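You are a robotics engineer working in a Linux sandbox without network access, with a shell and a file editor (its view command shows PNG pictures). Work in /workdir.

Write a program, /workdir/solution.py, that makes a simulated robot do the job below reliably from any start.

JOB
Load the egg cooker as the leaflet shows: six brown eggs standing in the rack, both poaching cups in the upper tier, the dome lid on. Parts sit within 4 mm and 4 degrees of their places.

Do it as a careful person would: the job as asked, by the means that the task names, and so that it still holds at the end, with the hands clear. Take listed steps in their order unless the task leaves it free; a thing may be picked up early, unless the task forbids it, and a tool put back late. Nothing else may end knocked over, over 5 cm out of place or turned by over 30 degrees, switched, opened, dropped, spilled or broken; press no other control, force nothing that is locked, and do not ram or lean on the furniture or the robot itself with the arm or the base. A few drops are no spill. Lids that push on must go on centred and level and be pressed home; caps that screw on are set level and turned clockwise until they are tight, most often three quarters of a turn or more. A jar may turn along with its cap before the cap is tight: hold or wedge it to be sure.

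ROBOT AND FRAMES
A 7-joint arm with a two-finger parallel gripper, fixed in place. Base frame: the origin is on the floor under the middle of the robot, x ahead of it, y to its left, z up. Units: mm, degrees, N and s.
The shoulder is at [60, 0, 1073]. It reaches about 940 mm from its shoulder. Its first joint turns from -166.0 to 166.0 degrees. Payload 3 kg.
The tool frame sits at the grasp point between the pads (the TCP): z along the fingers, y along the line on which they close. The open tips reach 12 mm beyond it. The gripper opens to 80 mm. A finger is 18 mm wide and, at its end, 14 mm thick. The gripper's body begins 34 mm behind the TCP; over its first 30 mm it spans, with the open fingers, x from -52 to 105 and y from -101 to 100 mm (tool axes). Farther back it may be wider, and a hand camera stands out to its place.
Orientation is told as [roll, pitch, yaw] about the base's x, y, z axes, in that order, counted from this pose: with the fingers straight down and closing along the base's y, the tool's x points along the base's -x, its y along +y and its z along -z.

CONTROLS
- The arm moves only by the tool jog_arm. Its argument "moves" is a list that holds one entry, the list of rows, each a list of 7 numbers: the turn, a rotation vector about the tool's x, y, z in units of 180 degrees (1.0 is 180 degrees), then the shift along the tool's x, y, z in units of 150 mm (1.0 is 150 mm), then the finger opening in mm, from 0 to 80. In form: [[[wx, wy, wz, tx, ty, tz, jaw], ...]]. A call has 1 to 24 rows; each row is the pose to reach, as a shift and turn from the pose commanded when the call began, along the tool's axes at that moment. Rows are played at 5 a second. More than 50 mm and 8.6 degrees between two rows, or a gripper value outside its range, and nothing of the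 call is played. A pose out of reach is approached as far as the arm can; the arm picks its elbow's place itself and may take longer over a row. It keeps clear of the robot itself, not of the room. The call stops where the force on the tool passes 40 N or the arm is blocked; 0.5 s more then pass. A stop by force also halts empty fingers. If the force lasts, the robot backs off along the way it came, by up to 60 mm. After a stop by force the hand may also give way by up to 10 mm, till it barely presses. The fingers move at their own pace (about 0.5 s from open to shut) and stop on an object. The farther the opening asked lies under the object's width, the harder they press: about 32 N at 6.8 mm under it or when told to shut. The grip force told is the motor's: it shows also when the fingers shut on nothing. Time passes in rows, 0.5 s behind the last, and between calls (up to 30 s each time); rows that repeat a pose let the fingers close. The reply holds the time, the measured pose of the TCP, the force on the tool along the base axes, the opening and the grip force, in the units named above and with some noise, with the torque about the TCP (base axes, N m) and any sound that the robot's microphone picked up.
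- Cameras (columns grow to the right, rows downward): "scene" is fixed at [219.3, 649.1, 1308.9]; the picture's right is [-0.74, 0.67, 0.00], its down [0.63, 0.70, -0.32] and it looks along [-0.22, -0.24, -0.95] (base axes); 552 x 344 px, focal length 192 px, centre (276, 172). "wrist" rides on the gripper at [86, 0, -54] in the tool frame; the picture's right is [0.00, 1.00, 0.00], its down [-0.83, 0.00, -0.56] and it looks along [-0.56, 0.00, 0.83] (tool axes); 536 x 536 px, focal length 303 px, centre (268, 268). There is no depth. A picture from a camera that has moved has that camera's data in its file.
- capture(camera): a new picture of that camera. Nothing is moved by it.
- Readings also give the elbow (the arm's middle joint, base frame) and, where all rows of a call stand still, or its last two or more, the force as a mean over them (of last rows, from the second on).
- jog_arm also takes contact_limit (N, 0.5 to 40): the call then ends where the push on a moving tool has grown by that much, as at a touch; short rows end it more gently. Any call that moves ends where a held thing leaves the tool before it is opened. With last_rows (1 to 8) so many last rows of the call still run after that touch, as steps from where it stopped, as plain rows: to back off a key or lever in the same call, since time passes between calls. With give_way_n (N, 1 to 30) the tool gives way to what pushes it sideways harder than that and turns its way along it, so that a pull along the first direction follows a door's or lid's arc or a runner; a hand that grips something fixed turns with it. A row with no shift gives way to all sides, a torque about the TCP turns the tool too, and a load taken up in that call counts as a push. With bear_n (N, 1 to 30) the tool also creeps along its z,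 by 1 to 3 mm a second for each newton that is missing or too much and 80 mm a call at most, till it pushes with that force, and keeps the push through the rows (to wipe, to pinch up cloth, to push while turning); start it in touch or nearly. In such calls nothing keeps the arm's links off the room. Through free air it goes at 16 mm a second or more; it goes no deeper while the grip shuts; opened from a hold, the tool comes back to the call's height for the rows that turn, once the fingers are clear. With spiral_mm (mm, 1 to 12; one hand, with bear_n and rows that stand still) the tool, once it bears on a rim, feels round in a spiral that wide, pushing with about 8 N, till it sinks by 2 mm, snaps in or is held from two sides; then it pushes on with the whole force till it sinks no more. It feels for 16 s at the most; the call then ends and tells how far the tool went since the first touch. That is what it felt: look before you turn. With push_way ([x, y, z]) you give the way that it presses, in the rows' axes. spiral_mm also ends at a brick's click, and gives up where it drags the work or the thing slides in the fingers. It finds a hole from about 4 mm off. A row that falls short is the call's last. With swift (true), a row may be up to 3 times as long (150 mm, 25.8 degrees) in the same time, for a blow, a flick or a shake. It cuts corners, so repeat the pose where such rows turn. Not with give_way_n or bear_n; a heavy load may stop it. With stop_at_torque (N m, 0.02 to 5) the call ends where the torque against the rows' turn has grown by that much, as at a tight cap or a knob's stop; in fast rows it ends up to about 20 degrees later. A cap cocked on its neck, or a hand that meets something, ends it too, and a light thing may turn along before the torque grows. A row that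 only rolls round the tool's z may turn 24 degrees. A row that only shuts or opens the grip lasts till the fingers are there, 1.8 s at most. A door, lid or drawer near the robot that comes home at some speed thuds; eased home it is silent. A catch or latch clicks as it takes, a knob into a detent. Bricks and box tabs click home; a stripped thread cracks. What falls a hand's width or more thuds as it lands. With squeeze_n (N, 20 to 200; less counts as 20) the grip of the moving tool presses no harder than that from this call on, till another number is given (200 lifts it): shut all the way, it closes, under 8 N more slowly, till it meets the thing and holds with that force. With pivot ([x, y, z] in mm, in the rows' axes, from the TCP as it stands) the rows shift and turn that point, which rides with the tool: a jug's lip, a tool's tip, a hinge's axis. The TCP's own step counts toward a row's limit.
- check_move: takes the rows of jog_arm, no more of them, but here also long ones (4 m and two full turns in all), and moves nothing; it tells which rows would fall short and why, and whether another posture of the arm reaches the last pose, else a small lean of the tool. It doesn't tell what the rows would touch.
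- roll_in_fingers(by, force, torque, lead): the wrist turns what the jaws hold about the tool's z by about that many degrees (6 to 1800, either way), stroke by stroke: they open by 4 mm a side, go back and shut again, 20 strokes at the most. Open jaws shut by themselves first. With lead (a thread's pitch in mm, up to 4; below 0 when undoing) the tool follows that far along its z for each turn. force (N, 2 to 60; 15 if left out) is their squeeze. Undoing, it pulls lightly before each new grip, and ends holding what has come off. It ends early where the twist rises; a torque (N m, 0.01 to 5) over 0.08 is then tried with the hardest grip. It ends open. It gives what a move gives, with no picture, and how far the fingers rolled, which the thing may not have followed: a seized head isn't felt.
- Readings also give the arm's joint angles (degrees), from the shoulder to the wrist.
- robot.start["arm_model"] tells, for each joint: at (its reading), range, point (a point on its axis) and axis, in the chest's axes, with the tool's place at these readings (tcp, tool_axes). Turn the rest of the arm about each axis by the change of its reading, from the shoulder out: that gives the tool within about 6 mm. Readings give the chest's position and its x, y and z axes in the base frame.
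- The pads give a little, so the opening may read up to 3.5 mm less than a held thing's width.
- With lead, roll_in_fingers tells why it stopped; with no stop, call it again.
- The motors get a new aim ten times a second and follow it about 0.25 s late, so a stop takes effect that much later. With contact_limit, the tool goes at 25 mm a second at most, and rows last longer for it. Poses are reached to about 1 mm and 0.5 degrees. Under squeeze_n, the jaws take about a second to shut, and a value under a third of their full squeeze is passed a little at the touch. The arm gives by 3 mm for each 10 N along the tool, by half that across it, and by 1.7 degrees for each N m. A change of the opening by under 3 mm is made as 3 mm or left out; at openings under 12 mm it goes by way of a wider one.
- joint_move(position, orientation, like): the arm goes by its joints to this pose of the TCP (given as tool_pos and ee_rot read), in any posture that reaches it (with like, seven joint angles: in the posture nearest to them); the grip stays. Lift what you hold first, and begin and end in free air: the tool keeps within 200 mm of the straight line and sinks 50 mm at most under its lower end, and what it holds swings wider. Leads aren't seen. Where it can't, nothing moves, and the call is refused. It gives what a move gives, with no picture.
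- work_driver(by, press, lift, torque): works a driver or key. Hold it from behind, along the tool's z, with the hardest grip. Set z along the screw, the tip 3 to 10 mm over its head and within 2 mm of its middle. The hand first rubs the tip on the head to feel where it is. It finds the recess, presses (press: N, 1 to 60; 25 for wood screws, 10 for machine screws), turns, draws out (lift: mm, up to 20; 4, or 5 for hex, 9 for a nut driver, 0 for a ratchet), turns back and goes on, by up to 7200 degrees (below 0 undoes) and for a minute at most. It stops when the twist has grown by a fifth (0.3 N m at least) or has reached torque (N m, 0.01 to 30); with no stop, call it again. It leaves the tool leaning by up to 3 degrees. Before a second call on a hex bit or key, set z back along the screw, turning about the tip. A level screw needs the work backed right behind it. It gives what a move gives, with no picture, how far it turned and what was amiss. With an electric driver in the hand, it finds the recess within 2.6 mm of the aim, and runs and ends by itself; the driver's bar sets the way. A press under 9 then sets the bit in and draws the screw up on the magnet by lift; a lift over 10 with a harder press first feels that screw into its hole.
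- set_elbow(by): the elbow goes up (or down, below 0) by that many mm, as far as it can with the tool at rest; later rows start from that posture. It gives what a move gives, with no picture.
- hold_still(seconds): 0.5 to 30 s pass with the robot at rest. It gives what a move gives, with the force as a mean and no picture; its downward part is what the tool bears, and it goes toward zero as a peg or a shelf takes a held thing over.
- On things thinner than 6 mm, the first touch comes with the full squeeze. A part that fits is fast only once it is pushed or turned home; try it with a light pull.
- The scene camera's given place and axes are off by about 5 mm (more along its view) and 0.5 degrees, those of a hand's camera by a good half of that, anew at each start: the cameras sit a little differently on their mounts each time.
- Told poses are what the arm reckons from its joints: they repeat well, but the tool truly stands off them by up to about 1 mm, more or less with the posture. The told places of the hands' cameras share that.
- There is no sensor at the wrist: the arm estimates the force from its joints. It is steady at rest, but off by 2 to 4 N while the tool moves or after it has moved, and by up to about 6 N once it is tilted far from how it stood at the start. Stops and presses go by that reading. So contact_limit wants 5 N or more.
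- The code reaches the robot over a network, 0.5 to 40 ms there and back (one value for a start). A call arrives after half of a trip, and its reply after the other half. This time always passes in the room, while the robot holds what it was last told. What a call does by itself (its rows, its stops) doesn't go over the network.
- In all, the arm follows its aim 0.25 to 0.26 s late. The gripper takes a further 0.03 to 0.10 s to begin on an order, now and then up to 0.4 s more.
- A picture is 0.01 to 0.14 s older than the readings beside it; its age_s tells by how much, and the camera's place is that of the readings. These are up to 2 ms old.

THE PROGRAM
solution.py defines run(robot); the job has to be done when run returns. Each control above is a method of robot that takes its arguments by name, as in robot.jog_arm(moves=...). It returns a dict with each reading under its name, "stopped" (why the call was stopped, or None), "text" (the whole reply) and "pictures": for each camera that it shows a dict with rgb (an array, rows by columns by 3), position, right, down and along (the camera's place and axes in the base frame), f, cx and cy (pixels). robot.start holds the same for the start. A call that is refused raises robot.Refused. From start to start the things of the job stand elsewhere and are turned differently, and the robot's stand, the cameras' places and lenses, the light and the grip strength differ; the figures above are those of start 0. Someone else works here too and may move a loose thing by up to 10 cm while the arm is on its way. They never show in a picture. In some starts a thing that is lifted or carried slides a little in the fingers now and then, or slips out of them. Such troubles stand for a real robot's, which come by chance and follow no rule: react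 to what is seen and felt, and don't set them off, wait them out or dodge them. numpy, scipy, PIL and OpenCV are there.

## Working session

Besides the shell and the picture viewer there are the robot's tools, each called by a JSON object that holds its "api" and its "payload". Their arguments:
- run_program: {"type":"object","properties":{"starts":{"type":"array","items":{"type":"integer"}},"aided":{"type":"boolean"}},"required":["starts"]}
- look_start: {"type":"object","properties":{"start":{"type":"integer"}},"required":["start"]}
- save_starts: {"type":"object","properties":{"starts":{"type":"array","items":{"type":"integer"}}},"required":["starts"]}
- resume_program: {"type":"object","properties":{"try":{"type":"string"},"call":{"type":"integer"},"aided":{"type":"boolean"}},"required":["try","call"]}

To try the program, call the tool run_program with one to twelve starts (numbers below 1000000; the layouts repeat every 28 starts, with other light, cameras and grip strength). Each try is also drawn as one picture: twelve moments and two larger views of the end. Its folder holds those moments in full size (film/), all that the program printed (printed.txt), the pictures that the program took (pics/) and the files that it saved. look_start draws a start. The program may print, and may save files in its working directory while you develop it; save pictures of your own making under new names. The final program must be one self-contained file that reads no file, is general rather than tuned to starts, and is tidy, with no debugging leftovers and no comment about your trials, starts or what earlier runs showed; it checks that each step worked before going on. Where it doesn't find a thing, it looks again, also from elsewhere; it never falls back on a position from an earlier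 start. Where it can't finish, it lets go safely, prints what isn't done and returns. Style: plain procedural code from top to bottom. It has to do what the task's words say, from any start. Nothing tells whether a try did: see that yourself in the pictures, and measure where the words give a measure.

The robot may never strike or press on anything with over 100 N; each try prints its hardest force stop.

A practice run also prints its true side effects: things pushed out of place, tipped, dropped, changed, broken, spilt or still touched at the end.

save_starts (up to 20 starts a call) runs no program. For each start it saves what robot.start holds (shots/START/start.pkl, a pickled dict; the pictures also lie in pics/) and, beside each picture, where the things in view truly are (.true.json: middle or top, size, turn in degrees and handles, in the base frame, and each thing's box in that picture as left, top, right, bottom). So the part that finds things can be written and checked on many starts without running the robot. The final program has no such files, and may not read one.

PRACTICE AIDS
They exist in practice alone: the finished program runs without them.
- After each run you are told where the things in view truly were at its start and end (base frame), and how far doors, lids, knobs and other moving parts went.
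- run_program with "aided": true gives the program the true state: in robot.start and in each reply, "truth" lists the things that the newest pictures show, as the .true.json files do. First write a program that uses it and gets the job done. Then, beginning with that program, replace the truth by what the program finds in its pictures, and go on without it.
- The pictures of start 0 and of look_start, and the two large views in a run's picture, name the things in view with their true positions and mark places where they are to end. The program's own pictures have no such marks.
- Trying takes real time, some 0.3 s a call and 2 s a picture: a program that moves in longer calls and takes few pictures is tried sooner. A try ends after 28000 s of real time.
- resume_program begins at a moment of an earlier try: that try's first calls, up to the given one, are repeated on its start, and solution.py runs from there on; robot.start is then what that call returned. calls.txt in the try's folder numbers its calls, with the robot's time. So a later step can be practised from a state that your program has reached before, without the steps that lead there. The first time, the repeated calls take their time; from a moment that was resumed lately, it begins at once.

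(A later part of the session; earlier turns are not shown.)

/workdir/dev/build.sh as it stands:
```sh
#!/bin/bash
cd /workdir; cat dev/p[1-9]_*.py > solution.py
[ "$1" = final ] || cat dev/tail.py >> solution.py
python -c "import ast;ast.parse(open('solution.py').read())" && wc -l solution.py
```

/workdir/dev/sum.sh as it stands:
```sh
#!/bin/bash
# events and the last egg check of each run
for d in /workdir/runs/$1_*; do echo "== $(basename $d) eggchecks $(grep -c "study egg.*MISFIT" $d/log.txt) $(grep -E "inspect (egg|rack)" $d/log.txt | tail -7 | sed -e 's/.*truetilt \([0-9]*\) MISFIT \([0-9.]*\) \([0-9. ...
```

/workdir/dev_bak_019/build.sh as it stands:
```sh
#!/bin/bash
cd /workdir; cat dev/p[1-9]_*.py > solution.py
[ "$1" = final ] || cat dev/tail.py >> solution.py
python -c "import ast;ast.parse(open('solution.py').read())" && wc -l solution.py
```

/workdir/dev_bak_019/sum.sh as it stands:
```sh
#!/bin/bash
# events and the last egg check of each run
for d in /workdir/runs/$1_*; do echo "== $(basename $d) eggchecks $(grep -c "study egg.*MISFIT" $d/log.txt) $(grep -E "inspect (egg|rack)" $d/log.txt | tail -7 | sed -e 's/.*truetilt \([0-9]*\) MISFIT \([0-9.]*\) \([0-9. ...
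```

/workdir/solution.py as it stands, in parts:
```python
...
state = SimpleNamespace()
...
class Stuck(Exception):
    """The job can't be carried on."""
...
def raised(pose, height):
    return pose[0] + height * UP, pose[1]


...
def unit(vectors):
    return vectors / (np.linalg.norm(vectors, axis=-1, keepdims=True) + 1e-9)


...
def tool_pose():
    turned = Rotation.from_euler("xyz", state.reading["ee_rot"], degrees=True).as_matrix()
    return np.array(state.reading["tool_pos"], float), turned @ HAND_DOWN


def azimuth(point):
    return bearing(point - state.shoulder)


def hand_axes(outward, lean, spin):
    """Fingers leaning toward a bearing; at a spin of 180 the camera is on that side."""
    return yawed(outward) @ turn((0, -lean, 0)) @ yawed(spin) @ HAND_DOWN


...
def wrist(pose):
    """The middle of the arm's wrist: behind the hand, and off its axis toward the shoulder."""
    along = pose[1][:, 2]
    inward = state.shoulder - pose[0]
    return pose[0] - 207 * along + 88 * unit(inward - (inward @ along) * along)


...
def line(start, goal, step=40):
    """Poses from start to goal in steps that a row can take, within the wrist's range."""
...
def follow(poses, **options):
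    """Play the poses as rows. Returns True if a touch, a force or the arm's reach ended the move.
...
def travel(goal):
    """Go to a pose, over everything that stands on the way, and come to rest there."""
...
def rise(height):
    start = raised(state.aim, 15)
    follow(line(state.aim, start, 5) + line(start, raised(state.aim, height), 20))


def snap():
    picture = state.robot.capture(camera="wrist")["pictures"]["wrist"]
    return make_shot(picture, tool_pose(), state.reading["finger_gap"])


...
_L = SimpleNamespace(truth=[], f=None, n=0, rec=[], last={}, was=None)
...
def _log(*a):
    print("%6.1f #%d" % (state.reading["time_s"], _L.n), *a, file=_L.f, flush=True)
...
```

```bash
cd /workdir && dev/sum.sh 029; for d in runs/029_*; do echo == $d; sed -n '/study cup/,/study lid/p' $d/log.txt | grep -E "grip|lower|study|support" | sed -e 's/spin.*//' -e 's/\[[0-9. ]*\] yaw.*ERR/ERR/' | cut -c1-140; done | head -90
```

```text
== 029_start22 eggchecks 6 0(1.4,0.7) 1(0.4,1.1) 1(0.2,1.7) 2(0.2,2.1) 2(0.5,1.9) 1(0.1,1.9) 2(0.6,1.0)  The egg cooker is loaded.
 612.7 #87 STOP stopped in row 6: the held thing left the tool; the commanded pose is now the measured one [682.7, 305.7, 808.8] 37.0 [-1.1, -0.2, -1.1]
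 614.4 #87 SLIPPED in take [682.7, 305.7, 808.8] 37.0
 632.5 #90 HUNT cup True [682.0 304.8 748.8] yaw 0.0 tilt(2.0 0.3) ERR (-0.5 -1.1 1.3) yaw - truetilt 0 share 0.75 [([612.0, 236.0, 762.0], 0), ([683.0, 306.0, 762.0], 0)]
 786.1 #110 STOP stopped in row 6: the held thing left the tool; the commanded pose is now the measured one [662.6, 513.7, 864.0] 0.0 [-1.6, 0.0, -0.9]
 787.7 #110 SLIPPED in take [662.6, 513.7, 864.0] 0.0
 801.2 #113 HUNT lid True [662.4 510.9 749.4] yaw 0.0 tilt(-0.1 -0.3) ERR (-0.7 -2.4 1.4) yaw - truetilt 0 share 0.68 [([663.0, 513.0, 789.0], 0)]
== 029_start46 eggchecks 6 0(1.6,0.7) 1(0.2,1.1) 1(0.2,0.4) 1(0.3,1.1) 2(0.2,1.6) 2(0.1,2.1) 2(0.3,1.4)  The egg cooker is loaded.
== 029_start61 eggchecks 7 0(1.6,0.7) 1(0.6,0.3) 2(0.4,0.6) 1(0.4,0.4) 1(0.1,1.1) 1(0.1,2.3) 2(0.3,1.5)  The egg cooker is loaded.
  78.1 #12 MOVED? egg rack [250.0, 841.0, 773.0] -39.0 0 36
== 029_start62 eggchecks 0  Stopped: the rack could not be seated. Not done: rack, egg, tier, cup, lid.
  95.7 #15 STOP stopped in row 5: the held thing left the tool; the commanded pose is now the measured one [290.1, 796.2, 874.6] 0.0 [0.2, 0.1, 2.1]
  95.7 #15 GAP rack 11.4 -> 0.0 from [276. 846. 821.] to [290.1, 796.2, 874.6] taken [276. 846. 782.]
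  97.2 #15 SLIPPED in put [290.1, 796.2, 874.6] 0.0
 110.4 #18 HUNT rack True [280.3 843.8 748.0] yaw 19.4 tilt(-0.0 -0.0) ERR (-0.7 -0.2 0.5) yaw 0.4 truetilt 0 share 0.98 [([281.0, 844.0, 773.0], 0)]
 135.3 #20 MOVED? egg rack [262.0, 867.0, 773.0] -40.0 0 25
 149.9 #22 SLIPPED in take [264.8, 873.4, 805.3] 49.7
 163.1 #25 HUNT rack True [261.2 867.4 747.8] yaw 20.1 tilt(0.0 -0.0) ERR (-0.8 0.4 0.3) yaw 0.1 truetilt 0 share 0.99 [([262.0, 867.0, 773.0], 0)]
 193.0 #27 SLIPPED in take [264.4, 870.2, 798.7] 49.7
 206.8 #30 HUNT rack True [261.3 867.2 747.9] yaw 20.1 tilt(-0.0 0.0) ERR (-0.7 0.2 0.4) yaw 0.1 truetilt 0 share 0.99 [([262.0, 867.0, 773.0], 0)]
 234.9 #32 SLIPPED in take [264.3, 870.1, 797.1] 49.7
 240.4 #33 MOVED? brown egg [116.0, 777.0, 783.0] -48.0 2 8
 248.7 #35 HUNT rack True [261.3 867.2 747.8] yaw 20.1 tilt(-0.0 0.0) ERR (0.2 0.2 0.3) yaw 0.1 truetilt 0 share 0.99 [([261.0, 867.0, 773.0], 0)]
 291.6 #37 SLIPPED in take [264.4, 870.7, 791.2] 49.7
 297.7 #38 MOVED? brown egg [74.0, 723.0, 783.0] -47.0 2 14
 297.7 #38 MOVED? brown egg [116.0, 678.0, 783.0] -47.0 2 13
 297.7 #38 MOVED? brown egg [157.0, 639.0, 780.0] -7.0 70 10
 297.7 #38 MOVED? brown egg [119.0, 766.0, 783.0] -47.0 2 11
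 297.7 #38 MOVED? brown egg [161.0, 721.0, 783.0] -47.0 2 12
 297.7 #38 MOVED? brown egg [204.0, 678.0, 783.0] -44.0 12 9
 297.7 #38 MOVED? pink egg holder [139.0, 700.0, 756.0] -46.0 0 12
 306.0 #40 HUNT rack True [261.1 867.2 747.8] yaw 20.1 tilt(-0.0 -0.0) ERR (0.1 0.2 0.3) yaw 0.1 truetilt 0 share 0.99 [([261.0, 867.0, 773.0], 0)]
 338.4 #42 SLIPPED in take [264.1, 868.7, 787.5] 49.7
 352.1 #45 HUNT rack True [261.2 867.2 747.5] yaw 20.1 tilt(0.0 -0.0) ERR (0.2 0.2 0.0) yaw 0.1 truetilt 0 share 0.99 [([261.0, 867.0, 773.0], 0)]
 387.5 #47 SLIPPED in take [262.2, 868.9, 788.9] 49.7
 401.0 #50 HUNT rack True [261.2 867.2 747.8] yaw 20.1 tilt(0.0 -0.0) ERR (0.2 0.2 0.3) yaw 0.1 truetilt 0 share 0.99 [([261.0, 867.0, 773.0], 0)]
 438.3 #52 SLIPPED in take [261.4, 869.5, 787.8] 49.7
 443.6 #53 MOVED? brown egg [70.0, 728.0, 783.0] -48.0 2 6
 451.9 #55 HUNT rack True [261.1 867.1 748.1] yaw 20.0 tilt(-0.0 0.0) ERR (0.1 0.1 0.6) yaw 0.0 truetilt 0 share 0.99 [([261.0, 867.0, 773.0], 0)]
 484.1 #57 SLIPPED in take [262.9, 869.3, 788.7] 49.7
 497.7 #60 HUNT rack True [261.1 867.5 747.8] yaw 20.1 tilt(0.0 -0.1) ERR (0.1 0.4 0.3) yaw 0.1 truetilt 0 share 0.99 [([261.0, 867.0, 773.0], 0)]
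 527.2 #62 SLIPPED in take [263.6, 869.0, 787.6] 49.7
 542.4 #65 HUNT rack True [261.2 867.3 748.0] yaw 20.0 tilt(-0.0 0.1) ERR (0.2 0.3 0.5) yaw 0.0 truetilt 0 share 0.99 [([261.0, 867.0, 773.0], 0)]
 573.7 #67 SLIPPED in take [262.6, 868.9, 786.8] 49.7
 587.4 #70 HUNT rack True [261.2 867.2 747.9] yaw 20.1 tilt(-0.0 0.0) ERR (0.2 0.2 0.4) yaw 0.1 truetilt 0 share 0.99 [([261.0, 867.0, 773.0], 0)]
 616.2 #72 SLIPPED in take [263.1, 868.4, 787.4] 49.7
 630.0 #75 HUNT rack True [261.2 867.5 747.9] yaw 20.0 tilt(0.0 0.0) ERR (0.2 0.5 0.4) yaw 0.0 truetilt 0 share 0.99 [([261.0, 867.0, 773.0], 0)]
== 029_start69 eggchecks 6 0(1.5,0.5) 0(0.2,0.4) 2(0.1,2.0) 1(0.5,0.2) 1(0.2,0.7) 1(0.2,2.2) 1(0.4,0.9)  The egg cooker is loaded.
== 029_start77 eggchecks 8 0(1.6,0.4) 2(0.1,2.1) 0(0.1,0.6) 1(0.3,0.3) 1(0.3,2.0) 1(0.5,2.0) 1(0.3,0.5)  The egg cooker is loaded.
== runs/029_start22
 605.4 #87 study cup 0 (250, 0) ERR (-0.3 -1.3 0.9) yaw - truetilt 0 share 0.98 
 610.4 #87   lower -0.4 [ 0.1  0.3 -0.4] [-0.8, 1.1, 0.5] 
 648.3 #92 study cup 0 (250, 0) ERR (0.2 -1.1 1.1) yaw - truetilt 0 share 0.98 
 657.1 #92   lower 0.0 [-0.1 -0.5  0. ] [-1.0, 0.1, 1.0] 
 666.5 #93   support tier True ERR (0.3 -1.1 -0.1) yaw -0.0 truetilt 0 share 0.72
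 667.8 #94   grip cup [-0.5  0.  21. ] ERR (1.3 -0.8 1.0) yaw - truetilt 0 share 0.93 gap 57.6
 667.8 #94   support tier True ERR (0.3 -0.9 -0.1) yaw -0.0 truetilt 0 share 0.55
 672.5 #94   lower -1.2 [-0.  -0.2 -1.2] [-1.3, 2.0, 1.7] 
 686.6 #96 study cup 0 (300, 0) ERR (0.8 -0.2 0.2) yaw - truetilt 0 share 0.84 MISFIT 0.6 0.6
 699.8 #98 study cup 180 (250, 0) ERR (0.1 -1.3 0.7) yaw - truetilt 0 share 1.00 
 706.7 #98   lower 0.3 [ 0.2 -0.1  0.3] [-0.8, 1.1, 0.6] 
 715.2 #99   support tier True ERR (0.4 -0.8 -0.1) yaw -0.2 truetilt 0 share 0.77
 716.5 #100   grip cup [-0.1  0.1 21.4] ERR (0.1 -1.3 -0.2) yaw - truetilt 1 share 0.95 gap 57.6
 716.5 #100   support tier True ERR (0.3 -0.7 -0.1) yaw 0.2 truetilt 0 share 0.60
 721.2 #100   lower -1.2 [ 0.2 -0.1 -1.2] [-0.5, 1.0, -0.3] 
 735.5 #102 study cup 180 (305, 0) ERR (1.0 -0.5 0.4) yaw - truetilt 0 share 0.95 MISFIT 0.5 0.3
 775.4 #110 study lid 0 (40, 25) ERR (0.4 -1.1 1.0) yaw - truetilt 0 share 0.74 
== runs/029_start46
 593.6 #83 study cup 0 (255, 0) ERR (-0.2 0.3 0.8) yaw - truetilt 0 share 0.98 
 598.5 #83   lower 0.2 [-0.5 -0.1  0.2] [0.5, 0.5, -0.9] 
 607.5 #84   support tier True ERR (-0.8 0.4 0.3) yaw -0.2 truetilt 0 share 0.80
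 608.8 #85   grip cup [ 0.1  0.  20.6] ERR (-0.5 0.2 0.5) yaw - truetilt 0 share 1.00 gap 56.7
 608.8 #85   support tier True ERR (-0.6 0.3 0.3) yaw -0.2 truetilt 0 share 0.62
 617.3 #85   lower -1.7 [ 0.4 -0.1 -1.7] [-0.5, 1.1, -2.2] 
 631.7 #87 study cup 0 (315, 0) ERR (-0.8 0.3 0.7) yaw - truetilt 0 share 0.94 MISFIT 0.7 0.7
 642.0 #89 study cup 180 (250, 0) ERR (0.1 0.2 1.1) yaw - truetilt 0 share 0.98 
 654.2 #89   lower 0.4 [ 0.  -0.3  0.4] [-0.5, 0.8, -0.3] 
 663.1 #90   support tier True ERR (-0.8 0.1 0.3) yaw -0.3 truetilt 0 share 0.83
 664.4 #91   grip cup [-0.2  0.1 21.4] ERR (-0.6 -0.0 0.2) yaw - truetilt 1 share 0.97 gap 57.2
 664.4 #91   support tier True ERR (-0.7 0.0 0.3) yaw -0.1 truetilt 0 share 0.80
 668.9 #91   lower -1.5 [ 0.3  0.3 -1.5] [-0.5, -1.4, -1.9] 
 683.0 #93 study cup 180 (315, 0) ERR (-0.7 0.2 0.7) yaw - truetilt 0 share 0.98 MISFIT 0.8 0.6
 722.8 #101 study lid 0 (40, 25) ERR (0.1 0.8 1.2) yaw - truetilt 0 share 0.72 
== runs/029_start61
 649.5 #92 study cup 0 (255, 0) ERR (-0.7 0.5 1.5) yaw - truetilt 0 share 1.00 
 654.4 #92   lower 0.1 [0.4 0.1 0.1] [-0.6, -1.0, 0.6] 
 663.0 #93   support tier True ERR (-0.3 0.5 0.9) yaw -0.1 truetilt 0 share 0.61
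 664.3 #94   grip cup [-0.1  0.  21.4] ERR (0.0 -0.3 0.7) yaw - truetilt 1 share 0.88 gap 56.7
 664.3 #94   support tier True ERR (-0.5 0.6 0.9) yaw -0.1 truetilt 0 share 0.54
 668.9 #94   lower -2.4 [-0.  -0.  -2.4] [0.9, 0.2, 0.1] 
 683.0 #96 study cup 0 (315, 0) ERR (-1.0 0.3 0.7) yaw - truetilt 0 share 0.90 MISFIT 1.2 1.2
 693.0 #98 study cup 180 (250, 0) ERR (-0.3 0.0 1.3) yaw - truetilt 0 share 0.98 
 701.7 #98   lower -0.2 [ 0.   0.1 -0.2] [0.4, -0.7, 1.1] 
 710.3 #99   support tier True ERR (-0.7 0.4 0.9) yaw -0.2 truetilt 0 share 0.69
 711.6 #100   grip cup [ 0.1 -0.  20.9] ERR (-0.3 -0.1 0.6) yaw - truetilt 1 share 0.95 gap 57.3
 711.6 #100   support tier True ERR (-0.7 0.2 0.9) yaw 0.3 truetilt 0 share 0.51
 718.2 #100   lower -2.3 [-0.1  0.3 -2.3] [-0.8, -0.5, 0.6] 
 733.1 #102 study cup 180 (325, 0) ERR (0.1 -0.2 1.2) yaw - truetilt 0 share 0.96 MISFIT 0.7 0.7
 773.4 #110 study lid 0 (40, 25) ERR (-0.6 0.2 1.8) yaw - truetilt 0 share 0.80 
== runs/029_start62
== runs/029_start69
 599.3 #83 study cup 0 (255, 0) ERR (-0.3 -0.7 1.1) yaw - truetilt 0 share 1.00 
 604.1 #83   lower -0.1 [-0.1 -0.2 -0.1] [-0.7, -0.8, 2.3] 
 613.5 #84   support tier True ERR (-1.0 -0.5 0.5) yaw 0.5 truetilt 0 share 0.69
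 614.7 #85   grip cup [-0.2 -0.  20.8] ERR (0.5 -0.6 0.4) yaw - truetilt 1 share 0.97 gap 56.6
 614.7 #85   support tier True ERR (-0.7 -0.2 0.5) yaw 0.6 truetilt 0 share 0.53
 621.4 #85   lower -2.0 [ 0.1  0.3 -2. ] [0.0, -0.2, 2.1] 
 635.7 #87 study cup 0 (300, 0) ERR (-0.8 -0.3 0.4) yaw - truetilt 0 share 0.93 MISFIT 1.3 1.1
 646.0 #89 study cup 180 (250, 0) ERR (-0.4 -0.7 1.0) yaw - truetilt 0 share 1.00 
 650.8 #89   lower 0.3 [0.  0.6 0.3] [0.2, -1.7, 1.3] 
 658.9 #90   support tier True ERR (-0.0 -0.9 0.5) yaw 0.5 truetilt 0 share 0.84
 660.1 #91   grip cup [ 0.7 -0.1 21.4] ERR (0.2 -0.2 0.4) yaw - truetilt 1 share 0.97 gap 57.4
 660.1 #91   support tier True ERR (-0.3 -0.5 0.5) yaw 0.9 truetilt 0 share 0.63
 664.8 #91   lower -2.0 [-0.   0.2 -2. ] [0.1, -0.7, 1.1] 
 679.2 #93 study cup 180 (300, 0) ERR (-0.5 0.2 0.6) yaw - truetilt 0 share 0.86 MISFIT 0.8 0.6
 718.7 #101 study lid 0 (40, 25) ERR (-0.3 0.3 1.5) yaw - truetilt 0 share 0.80 
== runs/029_start77
 724.1 #101 study cup 0 (250, 0) ERR (-0.1 -1.1 1.1) yaw - truetilt 0 share 0.98 
 729.1 #101   lower -0.5 [ 0.1  0.4 -0.5] [0.5, -0.6, 1.6] 
 738.7 #102   support tier True ERR (1.3 0.2 0.4) yaw -0.1 truetilt 0 share 0.64
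 740.0 #103   grip cup [ 0.3  0.  20.5] ERR (0.4 -0.9 0.4) yaw - truetilt 0 share 0.83 gap 57.4
 740.0 #103   support tier True ERR (1.2 0.1 0.4) yaw -0.1 truetilt 0 share 0.57
 744.8 #103   lower -1.9 [-0.1  0.1 -1.9] [0.2, -0.3, -0.2] 
 759.3 #105 study cup 0 (315, 0) ERR (0.3 0.1 0.3) yaw - truetilt 0 share 0.95 MISFIT 0.9 1.3
 772.7 #107 study cup 180 (250, 0) ERR (0.5 -0.2 1.2) yaw - truetilt 0 share 1.00 
 779.6 #107   lower -0.1 [ 0.5  0.1 -0.1] [1.4, -0.9, -0.3] 
 788.5 #108   support tier True ERR (-0.1 -0.8 0.4) yaw -0.1 truetilt 0 share 0.73
 789.8 #109   grip cup [ 0.4 -0.  21. ] ERR (1.1 -0.6 0.3) yaw - truetilt 1 share 0.98 gap 57.4
 789.8 #109   support tier True ERR (-0.0 -0.8 0.4) yaw -0.0 truetilt 0 share 0.51
 794.4 #109   lower -1.7 [-0.1  0.4 -1.7] [0.4, -0.3, -0.7] 
 809.0 #111 study cup 180 (315, 0) ERR (0.5 -0.5 1.3) yaw - truetilt 0 share 0.96 MISFIT 1.1 1.1
 849.2 #119 study lid 0 (40, 25) ERR (0.4 -0.3 1.0) yaw - truetilt 0 share 0.73 
```

```bash
cd /workdir && sed -n 1,40p runs/029_start62/log.txt | cut -c1-260; grep -h -A1 "study rack 0 (.*share [0-9.]* $" runs/026_*/log.txt runs/029_start61/log.txt runs/028_start73/log.txt| cut -c1-220; grep -h -B1 -A3 "PULL" runs/026_*/log.txt | cut -c1-220
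```

```text
  31.3 #6 calib [-0.86  0.48  0.15 -0.08  0.08 -0.25] [349.1 582.6 739.7] yaw -0.0 tilt(0.0 0.0) ERR (0.1 -0.4 -0.3) yaw 42.0 truetilt 0
  66.6 #11 survey ['rack', 'egg', 'tier', 'cup', 'lid'] [('rack', [275.0, 847.0, 748.0]), ('egg', [154.0, 652.0, 783.0]), ('egg', [112.0, 697.0, 783.0]), ('egg', [116.0, 785.0, 783.0]), ('egg', [158.0, 739.0, 783.0]), ('egg', [200.0, 694.0, 783.0]), ('egg', [7
  72.8 #13 lamp True [349.1 582.6 739.7] yaw -42.2 tilt(0.0 -0.0) ERR (0.1 -0.4 -0.3) yaw -0.2 truetilt 0 share 0.89
  85.1 #15 study rack 0 (75, 34) [275.9 846.2 748.1] yaw 24.5 tilt(-0.2 -0.1) ERR (-0.2 0.1 0.6) yaw 0.5 truetilt 0 share 0.99 
  92.0 #15   lower 0.6 [ 0.3 -0.   0.6] [0.4, -0.3, 3.7] spin 179 wrist [228. 663. 903.] j5 -21 elbow [ 160.  311. 1062.]
  95.7 #15 STOP stopped in row 5: the held thing left the tool; the commanded pose is now the measured one [290.1, 796.2, 874.6] 0.0 [0.2, 0.1, 2.1]
  95.7 #15 GAP rack 11.4 -> 0.0 from [276. 846. 821.] to [290.1, 796.2, 874.6] taken [276. 846. 782.]
  97.2 #15 SLIPPED in put [290.1, 796.2, 874.6] 0.0
 110.4 #18 HUNT rack True [280.3 843.8 748.0] yaw 19.4 tilt(-0.0 -0.0) ERR (-0.7 -0.2 0.5) yaw 0.4 truetilt 0 share 0.98 [([281.0, 844.0, 773.0], 0)]
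 135.3 #20 MOVED? egg rack [262.0, 867.0, 773.0] -40.0 0 25
 146.4 #22 study rack 0 (65, 46) [261.7 867.4 748.1] yaw 20.0 tilt(-0.2 -0.0) ERR (-0.4 0.4 0.6) yaw 0.0 truetilt 0 share 0.98 
 149.9 #22   lower 24.2 [ 3.2  6.  24.2] [-3.4, -0.2, 3.8] spin 168 wrist [209. 666. 867.] j5 -37 elbow [ 143.  313. 1032.]
 149.9 #22 SLIPPED in take [264.8, 873.4, 805.3] 49.7
 163.1 #25 HUNT rack True [261.2 867.4 747.8] yaw 20.1 tilt(0.0 -0.0) ERR (-0.8 0.4 0.3) yaw 0.1 truetilt 0 share 0.99 [([262.0, 867.0, 773.0], 0)]
 189.4 #27 study rack 0 (65, 46) [261.8 867.4 748.0] yaw 20.0 tilt(-0.1 -0.1) ERR (-0.2 0.4 0.5) yaw 0.0 truetilt 0 share 0.97 
 193.0 #27   lower 17.7 [ 2.6  2.8 17.7] [-1.7, -2.6, 4.3] spin 168 wrist [209. 666. 867.] j5 -50 elbow [ 151.  310. 1027.]
 193.0 #27 SLIPPED in take [264.4, 870.2, 798.7] 49.7
 206.8 #30 HUNT rack True [261.3 867.2 747.9] yaw 20.1 tilt(-0.0 0.0) ERR (-0.7 0.2 0.4) yaw 0.1 truetilt 0 share 0.99 [([262.0, 867.0, 773.0], 0)]
 231.2 #32 study rack 0 (65, 46) [261.7 867.4 747.5] yaw 20.0 tilt(-0.1 -0.2) ERR (-0.3 0.3 0.0) yaw -0.0 truetilt 0 share 0.97 
 234.9 #32   lower 16.6 [ 2.6  2.8 16.6] [-1.4, -2.4, 3.4] spin 168 wrist [209. 666. 866.] j5 -57 elbow [ 154.  309. 1023.]
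 234.9 #32 SLIPPED in take [264.3, 870.1, 797.1] 49.7
 240.4 #33 MOVED? brown egg [116.0, 777.0, 783.0] -48.0 2 8
 248.7 #35 HUNT rack True [261.3 867.2 747.8] yaw 20.1 tilt(-0.0 0.0) ERR (0.2 0.2 0.3) yaw 0.1 truetilt 0 share 0.99 [([261.0, 867.0, 773.0], 0)]
 278.1 #37 study rack 0 (65, 46) [261.7 867.3 748.0] yaw 20.0 tilt(-0.1 -0.0) ERR (0.6 0.3 0.5) yaw 0.0 truetilt 0 share 0.97 
 291.6 #37   lower 10.2 [ 2.8  3.4 10.2] [-2.0, -1.6, 2.0] spin 168 wrist [209. 666. 867.] j5 -58 elbow [ 150.  307. 1010.]
 291.6 #37 SLIPPED in take [264.4, 870.7, 791.2] 49.7
 297.7 #38 MOVED? brown egg [74.0, 723.0, 783.0] -47.0 2 14
 297.7 #38 MOVED? brown egg [116.0, 678.0, 783.0] -47.0 2 13
 297.7 #38 MOVED? brown egg [157.0, 639.0, 780.0] -7.0 70 10
 297.7 #38 MOVED? brown egg [119.0, 766.0, 783.0] -47.0 2 11
 297.7 #38 MOVED? brown egg [161.0, 721.0, 783.0] -47.0 2 12
 297.7 #38 MOVED? brown egg [204.0, 678.0, 783.0] -44.0 12 9
 297.7 #38 MOVED? pink egg holder [139.0, 700.0, 756.0] -46.0 0 12
 306.0 #40 HUNT rack True [261.1 867.2 747.8] yaw 20.1 tilt(-0.0 -0.0) ERR (0.1 0.2 0.3) yaw 0.1 truetilt 0 share 0.99 [([261.0, 867.0, 773.0], 0)]
 333.1 #42 study rack 0 (60, 46) [261.8 867.2 747.8] yaw 20.0 tilt(-0.1 -0.1) ERR (0.8 0.2 0.3) yaw 0.0 truetilt 0 share 0.97 
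 338.4 #42   lower 6.7 [2.3 1.5 6.7] [-2.6, 0.3, 2.2] spin 163 wrist [205. 670. 872.] j5 -60 elbow [ 146.  309. 1012.]
 338.4 #42 SLIPPED in take [264.1, 868.7, 787.5] 49.7
 352.1 #45 HUNT rack True [261.2 867.2 747.5] yaw 20.1 tilt(0.0 -0.0) ERR (0.2 0.2 0.0) yaw 0.1 truetilt 0 share 0.99 [([261.0, 867.0, 773.0], 0)]
 380.4 #47 study rack 0 (65, 46) [261.7 867.3 747.7] yaw 20.0 tilt(-0.1 -0.1) ERR (0.6 0.2 0.2) yaw 0.0 truetilt 0 share 0.97 
 387.5 #47   lower 8.2 [0.6 1.7 8.2] [-3.0, 0.5, 1.4] spin 168 wrist [209. 666. 867.] j5 -61 elbow [ 153.  307. 1013.]
  80.5 #15 study rack 0 (75, 34) [274.7 848.2 747.9] yaw 26.8 tilt(-0.1 -0.0) ERR (-0.3 0.2 0.4) yaw -0.2 truetilt 0 share 0.98 
  87.7 #15   lower -0.0 [-0.2 -0.1 -0. ] [-1.8, 1.3, -0.6] spin 180 wrist [218. 625. 885.] j5 -15 elbow [ 153.  311. 1111.]
--
 157.9 #19 study rack 0 (75, 34) [275.2 847.9 747.7] yaw 26.6 tilt(0.0 -0.1) ERR (0.3 -0.1 0.2) yaw 0.6 truetilt 0 share 0.99 
 165.2 #19   lower 0.0 [0.  0.2 0. ] [-1.2, 1.5, -0.8] spin 179 wrist [228. 665. 903.] j5 -10 elbow [ 148.  314. 1060.]
--
 214.6 #28 study rack 0 (75, 34) [276.4 848.8 747.7] yaw 26.6 tilt(-0.0 -0.0) ERR (-0.6 -0.2 0.2) yaw 0.6 truetilt 0 share 0.99 
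 219.8 #28   lower -0.6 [-0.1  0.3 -0.6] [0.3, 0.8, -0.7] spin 179 wrist [229. 666. 903.] j5 -25 elbow [ 162.  310. 1051.]
--
  75.3 #12 study rack 0 (75, 34) [273.0 852.3 748.0] yaw 31.0 tilt(-0.3 -0.0) ERR (-0.1 0.3 0.5) yaw 0.0 truetilt 0 share 0.99 
  84.5 #12   lower 0.2 [-0.4 -0.1  0.2] [1.4, 4.0, -1.5] spin 180 wrist [217. 629. 885.] j5 -12 elbow [ 150.  312. 1107.]
--
  80.2 #15 study rack 0 (75, 38) [280.2 856.5 747.2] yaw 31.5 tilt(0.3 0.1) ERR (1.3 -0.5 -0.3) yaw -0.5 truetilt 0 share 0.97 
  87.4 #15   lower -0.3 [ 0.   0.2 -0.3] [-0.1, -0.3, 1.5] spin 180 wrist [223. 634. 884.] j5 -28 elbow [ 169.  307. 1094.]
--
 160.0 #19 study rack 0 (75, 34) [277.0 848.8 747.2] yaw 31.7 tilt(0.1 0.1) ERR (1.0 -1.2 -0.3) yaw -0.3 truetilt 0 share 0.98 
 167.2 #19   lower -0.1 [-0.2  0.1 -0.1] [0.4, -0.5, 1.8] spin 179 wrist [230. 666. 903.] j5 -20 elbow [ 158.  311. 1053.]
--
 217.6 #28 study rack 0 (75, 34) [277.2 850.6 747.3] yaw 31.7 tilt(0.2 0.0) ERR (1.2 -0.4 -0.2) yaw -0.3 truetilt 0 share 0.98 
 222.7 #28   lower -0.5 [ 0.2  0.1 -0.5] [0.3, -0.2, 2.3] spin 179 wrist [230. 668. 903.] j5 -36 elbow [ 169.  306. 1040.]
--
  74.8 #12 study rack 0 (75, 34) [270.6 847.9 749.3] yaw 28.5 tilt(0.1 -0.2) ERR (-1.4 0.8 1.8) yaw 0.5 truetilt 0 share 0.99 
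  82.3 #12   lower -0.4 [-0.2 -0.  -0.4] [-0.3, 0.7, 0.5] spin 180 wrist [215. 625. 886.] j5 -18 elbow [ 155.  310. 1113.]
--
 157.3 #16 study rack 0 (75, 34) [271.4 853.0 749.3] yaw 28.2 tilt(0.0 -0.2) ERR (-1.6 0.9 1.8) yaw 0.2 truetilt 0 share 0.99 
 162.5 #16   lower 0.4 [-0.1  0.4  0.4] [1.2, 0.6, 0.7] spin 179 wrist [225. 669. 904.] j5 -14 elbow [ 149.  313. 1051.]
--
 213.0 #25 study rack 0 (75, 34) [271.2 854.0 749.2] yaw 28.3 tilt(0.1 -0.2) ERR (-1.7 1.0 1.7) yaw 0.3 truetilt 0 share 0.99 
 218.1 #25   lower -0.3 [ 0.  -0.2 -0.3] [1.0, 0.7, 0.6] spin 179 wrist [225. 671. 904.] j5 -27 elbow [ 159.  310. 1044.]
--
  89.4 #14 study rack 0 (75, 34) [249.8 840.8 747.8] yaw 21.2 tilt(0.0 -0.0) ERR (-0.2 -0.3 0.3) yaw 0.2 truetilt 0 share 0.96 
  94.7 #14   lower 0.4 [-0.   0.2  0.4] [-0.3, 1.7, 0.4] spin 178 wrist [206. 657. 903.] j5 -15 elbow [ 145.  315. 1086.]
--
 103.0 #17 study rack 0 (80, 34) [237.4 842.3 749.6] yaw 28.4 tilt(-0.1 -0.2) ERR (-0.6 0.2 2.1) yaw 0.4 truetilt 0 share 0.97 
 108.1 #17   lower -0.3 [ 0.1  0.2 -0.3] [1.9, 0.1, 2.5] spin 182 wrist [200. 657. 904.] j5 -20 elbow [ 154.  313. 1087.]
 136.5 #17   lower -0.1 [ 0.  -0.2 -0.1] [-0.4, 0.7, 0.2] spin 180 wrist [229. 666. 889.] j5 -13 elbow [ 150.  312. 1042.]
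 146.0 #17 PULL RACK
 157.9 #19 study rack 0 (75, 34) [275.2 847.9 747.7] yaw 26.6 tilt(0.0 -0.1) ERR (0.3 -0.1 0.2) yaw 0.6 truetilt 0 share 0.99 
 165.2 #19   lower 0.0 [0.  0.2 0. ] [-1.2, 1.5, -0.8] spin 179 wrist [228. 665. 903.] j5 -10 elbow [ 148.  314. 1060.]
 172.2 #20   support base False [384.3 598.8 739.9] yaw -43.6 tilt(0.0 -0.0) ERR (-63.7 -65.2 -0.1) yaw -0.6 truetilt 0 share 0.00
--
 152.2 #14   lower 5.5 [-0.7 -1.9  5.5] [0.3, 3.3, -2.8] spin 180 wrist [230. 678. 889.] j5 0 elbow [137. 306. 989.]
 155.3 #14 PULL RACK
 167.1 #16   support rack True [281.3 884.7 747.8] yaw 31.1 tilt(-0.2 -0.2) ERR (-0.8 -0.4 0.3) yaw 0.1 truetilt 0 share 1.00
 180.5 #16   lower 6.7 [-0.8 -2.1  6.7] [-1.1, 4.7, -3.3] spin 180 wrist [230. 678. 889.] j5 -1 elbow [137. 308. 998.]
 183.6 #16 PULL RACK
 194.6 #18   support rack True [281.5 884.5 747.8] yaw 31.0 tilt(-0.2 -0.2) ERR (-0.6 -0.6 0.3) yaw 0.0 truetilt 0 share 1.00
 208.5 #18   lower 7.9 [-0.3 -1.4  7.9] [-1.1, 3.8, -4.0] spin 180 wrist [230. 678. 889.] j5 0 elbow [137. 307. 992.]
 211.6 #18 PULL RACK
 223.6 #20   support rack True [281.3 884.7 747.8] yaw 31.0 tilt(-0.2 -0.2) ERR (-0.8 -0.4 0.3) yaw 0.0 truetilt 0 share 1.00
 236.5 #20   lower 7.5 [-0.5 -1.8  7.5] [0.6, 2.3, -3.4] spin 180 wrist [230. 678. 889.] j5 -0 elbow [137. 308. 999.]
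 239.8 #20 PULL RACK
 250.6 #22   support rack True [281.4 884.7 747.8] yaw 31.0 tilt(-0.2 -0.2) ERR (-0.7 -0.4 0.3) yaw 0.0 truetilt 0 share 1.00
 263.9 #22   lower 5.1 [-0.9 -2.5  5.1] [-1.4, 3.4, -2.1] spin 180 wrist [230. 678. 889.] j5 -1 elbow [137. 307. 991.]
 267.0 #22 PULL RACK
 277.8 #24   support rack True [281.4 884.5 747.5] yaw 31.0 tilt(-0.3 -0.1) ERR (-0.7 -0.5 0.0) yaw 0.0 truetilt 0 share 1.00
 291.3 #24   lower 6.0 [-0.2 -2.3  6. ] [0.7, 5.3, -1.7] spin 180 wrist [230. 678. 888.] j5 -1 elbow [137. 305. 987.]
 294.5 #24 PULL RACK
 306.0 #26   support rack True [281.3 884.4 747.5] yaw 31.0 tilt(-0.2 -0.2) ERR (-0.8 -0.6 0.0) yaw 0.0 truetilt 0 share 1.00
 318.9 #26   lower 5.5 [-0.1 -2.4  5.5] [0.6, 2.8, -3.3] spin 180 wrist [230. 678. 888.] j5 -1 elbow [137. 308. 995.]
 322.0 #26 PULL RACK
 333.3 #28   support rack True [281.3 884.5 747.8] yaw 31.0 tilt(-0.2 -0.2) ERR (-0.8 -0.6 0.3) yaw 0.0 truetilt 0 share 1.00
 347.1 #28   lower 5.6 [-0.4 -2.1  5.6] [-1.1, 3.4, -3.2] spin 180 wrist [230. 678. 889.] j5 1 elbow [136. 305. 985.]
 350.2 #28 PULL RACK
 361.8 #30   support rack True [281.3 884.5 747.7] yaw 31.0 tilt(-0.2 -0.2) ERR (-0.9 -0.5 0.2) yaw 0.0 truetilt 0 share 1.00
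 375.8 #30   lower 5.6 [-0.5 -2.1  5.6] [-0.1, 4.1, -1.0] spin 180 wrist [230. 678. 889.] j5 -0 elbow [137. 306. 987.]
 378.9 #30 PULL RACK
 389.9 #32   support rack True [281.4 884.8 747.6] yaw 31.1 tilt(-0.2 -0.2) ERR (-0.7 -0.3 0.1) yaw 0.1 truetilt 0 share 1.00
 403.4 #32   lower 4.7 [-0.8 -2.7  4.7] [-1.2, 3.0, -2.9] spin 180 wrist [230. 678. 889.] j5 -5 elbow [138. 307. 992.]
 406.5 #32 PULL RACK
 417.2 #34   support rack True [281.5 884.6 747.7] yaw 31.0 tilt(-0.2 -0.2) ERR (-0.6 -0.5 0.2) yaw 0.0 truetilt 0 share 1.00
 430.2 #34   lower 6.0 [-0.2 -2.3  6. ] [-0.9, 4.8, -2.6] spin 180 wrist [230. 678. 889.] j5 2 elbow [ 137.  309. 1000.]
 433.3 #34 PULL RACK
 444.5 #36   support rack True [281.4 884.5 747.7] yaw 31.1 tilt(-0.2 -0.2) ERR (-0.7 -0.6 0.2) yaw 0.1 truetilt 0 share 1.00
 458.9 #36   lower 5.7 [-0.8 -1.9  5.7] [-0.4, 4.5, -3.6] spin 180 wrist [230. 678. 889.] j5 1 elbow [137. 308. 995.]
 461.9 #36 PULL RACK
 464.1 #36 end cpu 43
--
 138.6 #17   lower 0.3 [ 0.1 -0.   0.3] [-0.3, -0.3, 2.0] spin 180 wrist [231. 667. 888.] j5 -26 elbow [ 159.  308. 1030.]
 148.1 #17 PULL RACK
 160.0 #19 study rack 0 (75, 34) [277.0 848.8 747.2] yaw 31.7 tilt(0.1 0.1) ERR (1.0 -1.2 -0.3) yaw -0.3 truetilt 0 share 0.98 
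 167.2 #19   lower -0.1 [-0.2  0.1 -0.1] [0.4, -0.5, 1.8] spin 179 wrist [230. 666. 903.] j5 -20 elbow [ 158.  311. 1053.]
 174.6 #20   support base False [376.6 581.9 739.1] yaw -48.1 tilt(0.0 0.0) ERR (-67.4 -67.1 -0.9) yaw 0.9 truetilt 0 share 0.00
--
 135.7 #14   lower 0.0 [0.3 0.  0. ] [0.3, 1.2, 0.5] spin 180 wrist [226. 671. 890.] j5 -18 elbow [ 150.  310. 1026.]
 145.1 #14 PULL RACK
 157.3 #16 study rack 0 (75, 34) [271.4 853.0 749.3] yaw 28.2 tilt(0.0 -0.2) ERR (-1.6 0.9 1.8) yaw 0.2 truetilt 0 share 0.99 
 162.5 #16   lower 0.4 [-0.1  0.4  0.4] [1.2, 0.6, 0.7] spin 179 wrist [225. 669. 904.] j5 -14 elbow [ 149.  313. 1051.]
 169.8 #17   support base False [358.8 591.5 740.4] yaw -47.2 tilt(0.0 0.0) ERR (-92.2 -88.5 0.4) yaw 1.8 truetilt 0 share 0.00
```

View /workdir/runs/029_start62/film.png

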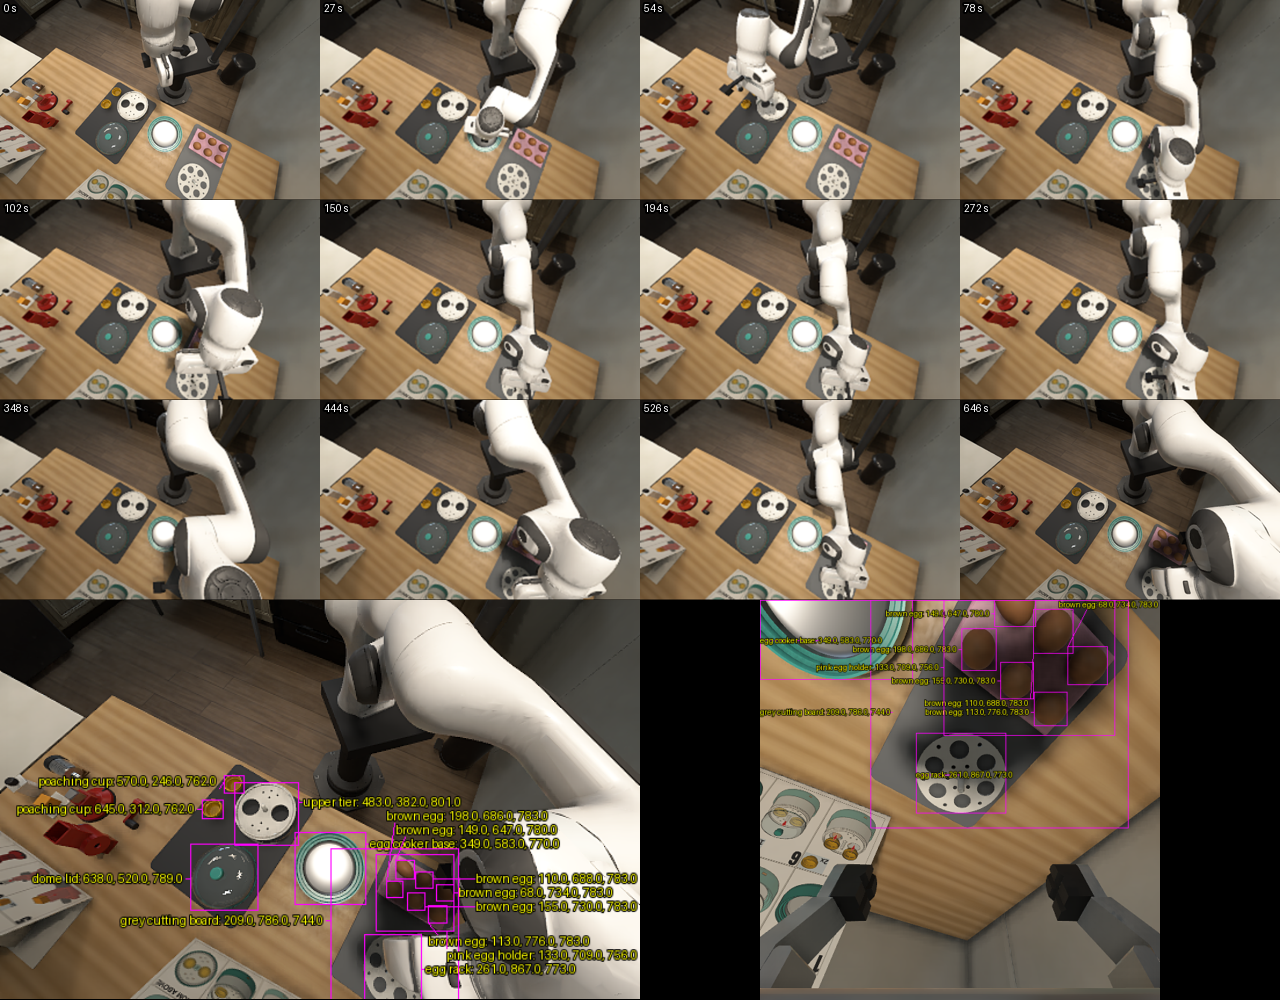

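```bash
cd /workdir && cat > dev/exp_wrist.py <<'E'

# ================= practice: where does the wrist meet the eggs
def install(kind, slot):
    p = np.array([262.0, 866.0, 768.0]); state.jaw = 80
    for lean, skew in CASES:
        ax = hand_axes(azimuth(p) + skew, lean, 180)
        travel(raised((p, ax), 70))
        hit = follow(line(state.aim, (p, ax), 3) + [(p, ax)], contact_limit=5)
        t = tool_pose(); e = np.array(state.reading["elbow"]); w = wrist(t)
        fore = unit(w - e); a = unit(np.cross(fore, t[1][:, 2]))
        _log("PROBE", lean, skew, hit, "z %.1f" % t[0][2], "off", (t[0] - p).round(1), "wrist", w.round(), "elbow", e.round(), "axis", a.round(2), np.round(state.reading["joint angles"]), state.reading["wrist_force"], (state.reading["stopped"] or "")[:60])
        rise(70)
        _log([(x["centre"], x["tilt"]) for x in (snap() and _L.truth) if "brown" in x["name"]])
    raise Stuck("done")
E
dev/build.sh; echo 'CASES=[(46,12),(46,6),(46,0),(52,12),(52,6),(52,0),(46,-6),(46,-12)]' >> solution.py; cat dev/exp_wrist.py >> solution.py; grep -h -A1 "study rack 0 (.*share [0-9.]* $" runs/02[789]_*/log.txt | grep -v "^--" | sed -e 's/.*study rack 0 \(([0-9, ]*)\) \(\[[^]]*\]\).*/\1 \2/' -e 's/.*lower \([-0-9.]*\) .*wrist/  \1 wrist/' | paste - - | sort -k2 | head -40
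```

```text
1209 solution.py
(80, 34) [237.4 842.3 749.6]	  -0.3 wrist [200. 657. 904.] j5 -20 elbow [ 154.  313. 1087.]
(75, 34) [249.8 840.8 747.8]	  0.4 wrist [206. 657. 903.] j5 -15 elbow [ 145.  315. 1086.]
(75, 34) [256.9 859.3 748.7]	  0.6 wrist [213. 676. 904.] j5 -15 elbow [ 142.  315. 1041.]
(75, 34) [260.0 850.5 747.6]	  -0.6 wrist [215. 667. 903.] j5 -9 elbow [ 140.  316. 1063.]
(75, 34) [267.8 851.0 747.9]	  0.3 wrist [222. 668. 903.] j5 -11 elbow [ 147.  315. 1058.]
(75, 34) [268.0 851.1 747.7]	  1.0 wrist [222. 668. 903.] j5 -9 elbow [ 144.  315. 1056.]
(75, 34) [268.0 851.5 748.2]	  0.2 wrist [222. 668. 903.] j5 -17 elbow [ 152.  313. 1055.]
(75, 34) [270.0 840.1 747.8]	  0.4 wrist [223. 657. 903.] j5 -7 elbow [ 146.  315. 1079.]
(75, 34) [270.5 853.5 747.5]	  -0.4 wrist [224. 670. 903.] j5 -15 elbow [ 149.  313. 1047.]
(75, 34) [274.2 839.1 748.8]	  -0.1 wrist [227. 656. 904.] j5 -23 elbow [ 165.  309. 1077.]
(75, 34) [274.2 854.9 749.2]	  0.2 wrist [227. 672. 904.] j5 -20 elbow [ 153.  311. 1042.]
(75, 34) [274.3 833.0 746.7]	  -0.1 wrist [227. 651. 902.] j5 -8 elbow [ 149.  314. 1088.]
(75, 34) [274.3 848.5 749.1]	  0.5 wrist [227. 665. 904.] j5 -16 elbow [ 154.  313. 1060.]
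(75, 34) [274.6 848.1 748.0]	  -0.3 wrist [228. 665. 903.] j5 -0 elbow [ 139.  317. 1061.]
(75, 34) [275.3 850.7 748.0]	  0.0 wrist [229. 668. 903.] j5 -2 elbow [ 141.  316. 1054.]
(75, 34) [275.4 803.0 747.2]	  -0.0 wrist [227. 621. 903.] j5 -42 elbow [ 198.  293. 1117.]
(75, 34) [275.8 846.2 747.9]	  0.1 wrist [228. 663. 903.] j5 -22 elbow [ 161.  310. 1061.]
(75, 34) [275.9 846.2 748.1]	  0.6 wrist [228. 663. 903.] j5 -21 elbow [ 160.  311. 1062.]
(75, 34) [278.0 845.7 747.6]	  0.5 wrist [230. 663. 902.] j5 -14 elbow [ 154.  313. 1063.]
(75, 34) [280.8 851.5 748.2]	  -0.4 wrist [233. 669. 903.] j5 -19 elbow [ 157.  311. 1045.]
(75, 34) [281.0 847.1 747.2]	  -0.6 wrist [233. 664. 902.] j5 -20 elbow [ 160.  310. 1055.]
(75, 34) [281.1 851.6 747.8]	  1.1 wrist [233. 669. 903.] j5 -16 elbow [ 155.  311. 1046.]
(75, 34) [281.4 835.0 747.9]	  0.0 wrist [233. 652. 903.] j5 -17 elbow [ 162.  310. 1082.]
(75, 34) [286.3 844.4 748.3]	  -0.3 wrist [237. 662. 903.] j5 -14 elbow [ 159.  311. 1061.]
(75, 36) [260.4 859.3 748.1]	  -0.2 wrist [215. 672. 897.] j5 -14 elbow [ 143.  314. 1044.]
(75, 36) [270.5 858.3 748.4]	  0.4 wrist [224. 671. 897.] j5 -29 elbow [ 158.  309. 1035.]
(75, 36) [276.9 855.4 748.2]	  -0.1 wrist [229. 668. 897.] j5 -14 elbow [ 151.  312. 1042.]
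(75, 38) [261.4 863.5 747.6]	  -0.5 wrist [215. 672. 889.] j5 -18 elbow [ 144.  312. 1026.]
(75, 38) [281.3 857.4 747.9]	  0.0 wrist [232. 667. 890.] j5 -35 elbow [ 165.  306. 1028.]
(90, 42) [297.8 854.8 748.1]	  0.2 wrist [256. 659. 883.] j5 -18 elbow [ 178.  300. 1023.]
(65, 46) [261.7 867.3 747.7]	  8.2 wrist [209. 666. 867.] j5 -61 elbow [ 153.  307. 1013.]
(65, 46) [261.7 867.3 748.0]	  10.2 wrist [209. 666. 867.] j5 -58 elbow [ 150.  307. 1010.]
(65, 46) [261.7 867.4 747.5]	  16.6 wrist [209. 666. 866.] j5 -57 elbow [ 154.  309. 1023.]
(65, 46) [261.7 867.4 748.1]	  24.2 wrist [209. 666. 867.] j5 -37 elbow [ 143.  313. 1032.]
(65, 46) [261.7 867.5 747.7]	  6.1 wrist [209. 666. 867.] j5 -63 elbow [ 153.  307. 1010.]
(65, 46) [261.7 867.5 748.0]	  6.4 wrist [209. 667. 867.] j5 -62 elbow [ 153.  307. 1012.]
(60, 46) [261.8 867.2 747.8]	  6.7 wrist [205. 670. 872.] j5 -60 elbow [ 146.  309. 1012.]
(65, 46) [261.8 867.4 748.0]	  17.7 wrist [209. 666. 867.] j5 -50 elbow [ 151.  310. 1027.]
(65, 46) [261.8 867.4 748.0]	  6.6 wrist [209. 666. 867.] j5 -62 elbow [ 153.  307. 1010.]
(65, 46) [261.8 867.5 747.6]	  7.2 wrist [209. 666. 867.] j5 -61 elbow [ 152.  307. 1011.]
```

{"api": "run_program", "payload": {"starts": [62], "aided": true}}

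```text
start 62: the program ran to its end; ended at 145 s after 66 calls; force stops 0; side effects: none; picture: runs/030_start62/film.png
truly, at the start (base frame, mm): egg cooker base middle [349.0, 583.0, 770.0], turned -42.0 degrees; egg rack middle [276.0, 846.0, 773.0], turned -36.0 degrees; brown egg middle [71.0, 744.0, 783.0], turned -48.0 degrees; brown egg middle [112.0, 698.0, 783.0], turned -49.0 degrees; brown egg middle [154.0, 652.0, 783.0], turned -49.0 degrees; brown egg middle [116.0, 785.0, 783.0], turned -48.0 degrees; brown egg middle [158.0, 740.0, 783.0], turned -48.0 degrees; brown egg middle [200.0, 694.0, 783.0], turned -48.0 degrees; upper tier middle [483.0, 382.0, 801.0], turned -28.0 degrees; poaching cup middle [570.0, 246.0, 762.0], turned -48.0 degrees; poaching cup middle [645.0, 312.0, 762.0], turned -48.0 degrees; dome lid middle [638.0, 520.0, 789.0], turned -48.0 degrees; black cutting board middle [598.0, 410.0, 744.0], turned -48.0 degrees
truly, at the end (base frame, mm): egg cooker base middle [349.0, 583.0, 770.0], turned -42.0 degrees; egg rack middle [276.0, 849.0, 773.0], turned -36.0 degrees; brown egg middle [111.0, 790.0, 783.0], turned -50.0 degrees; upper tier middle [483.0, 382.0, 801.0], turned -28.0 degrees; poaching cup middle [570.0, 246.0, 762.0], turned -48.0 degrees; poaching cup middle [645.0, 312.0, 762.0], turned -48.0 degrees; dome lid middle [638.0, 520.0, 789.0], turned -48.0 degrees; grey cutting board middle [209.0, 786.0, 744.0], turned -48.0 degrees; pink egg holder middle [128.0, 722.0, 756.0], turned -49.0 degrees; egg cooker leaflet middle [646.0, 864.0, 873.0], turned -41.0 degrees
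Stopped: done. Not done: rack, egg, tier, cup, lid.
```

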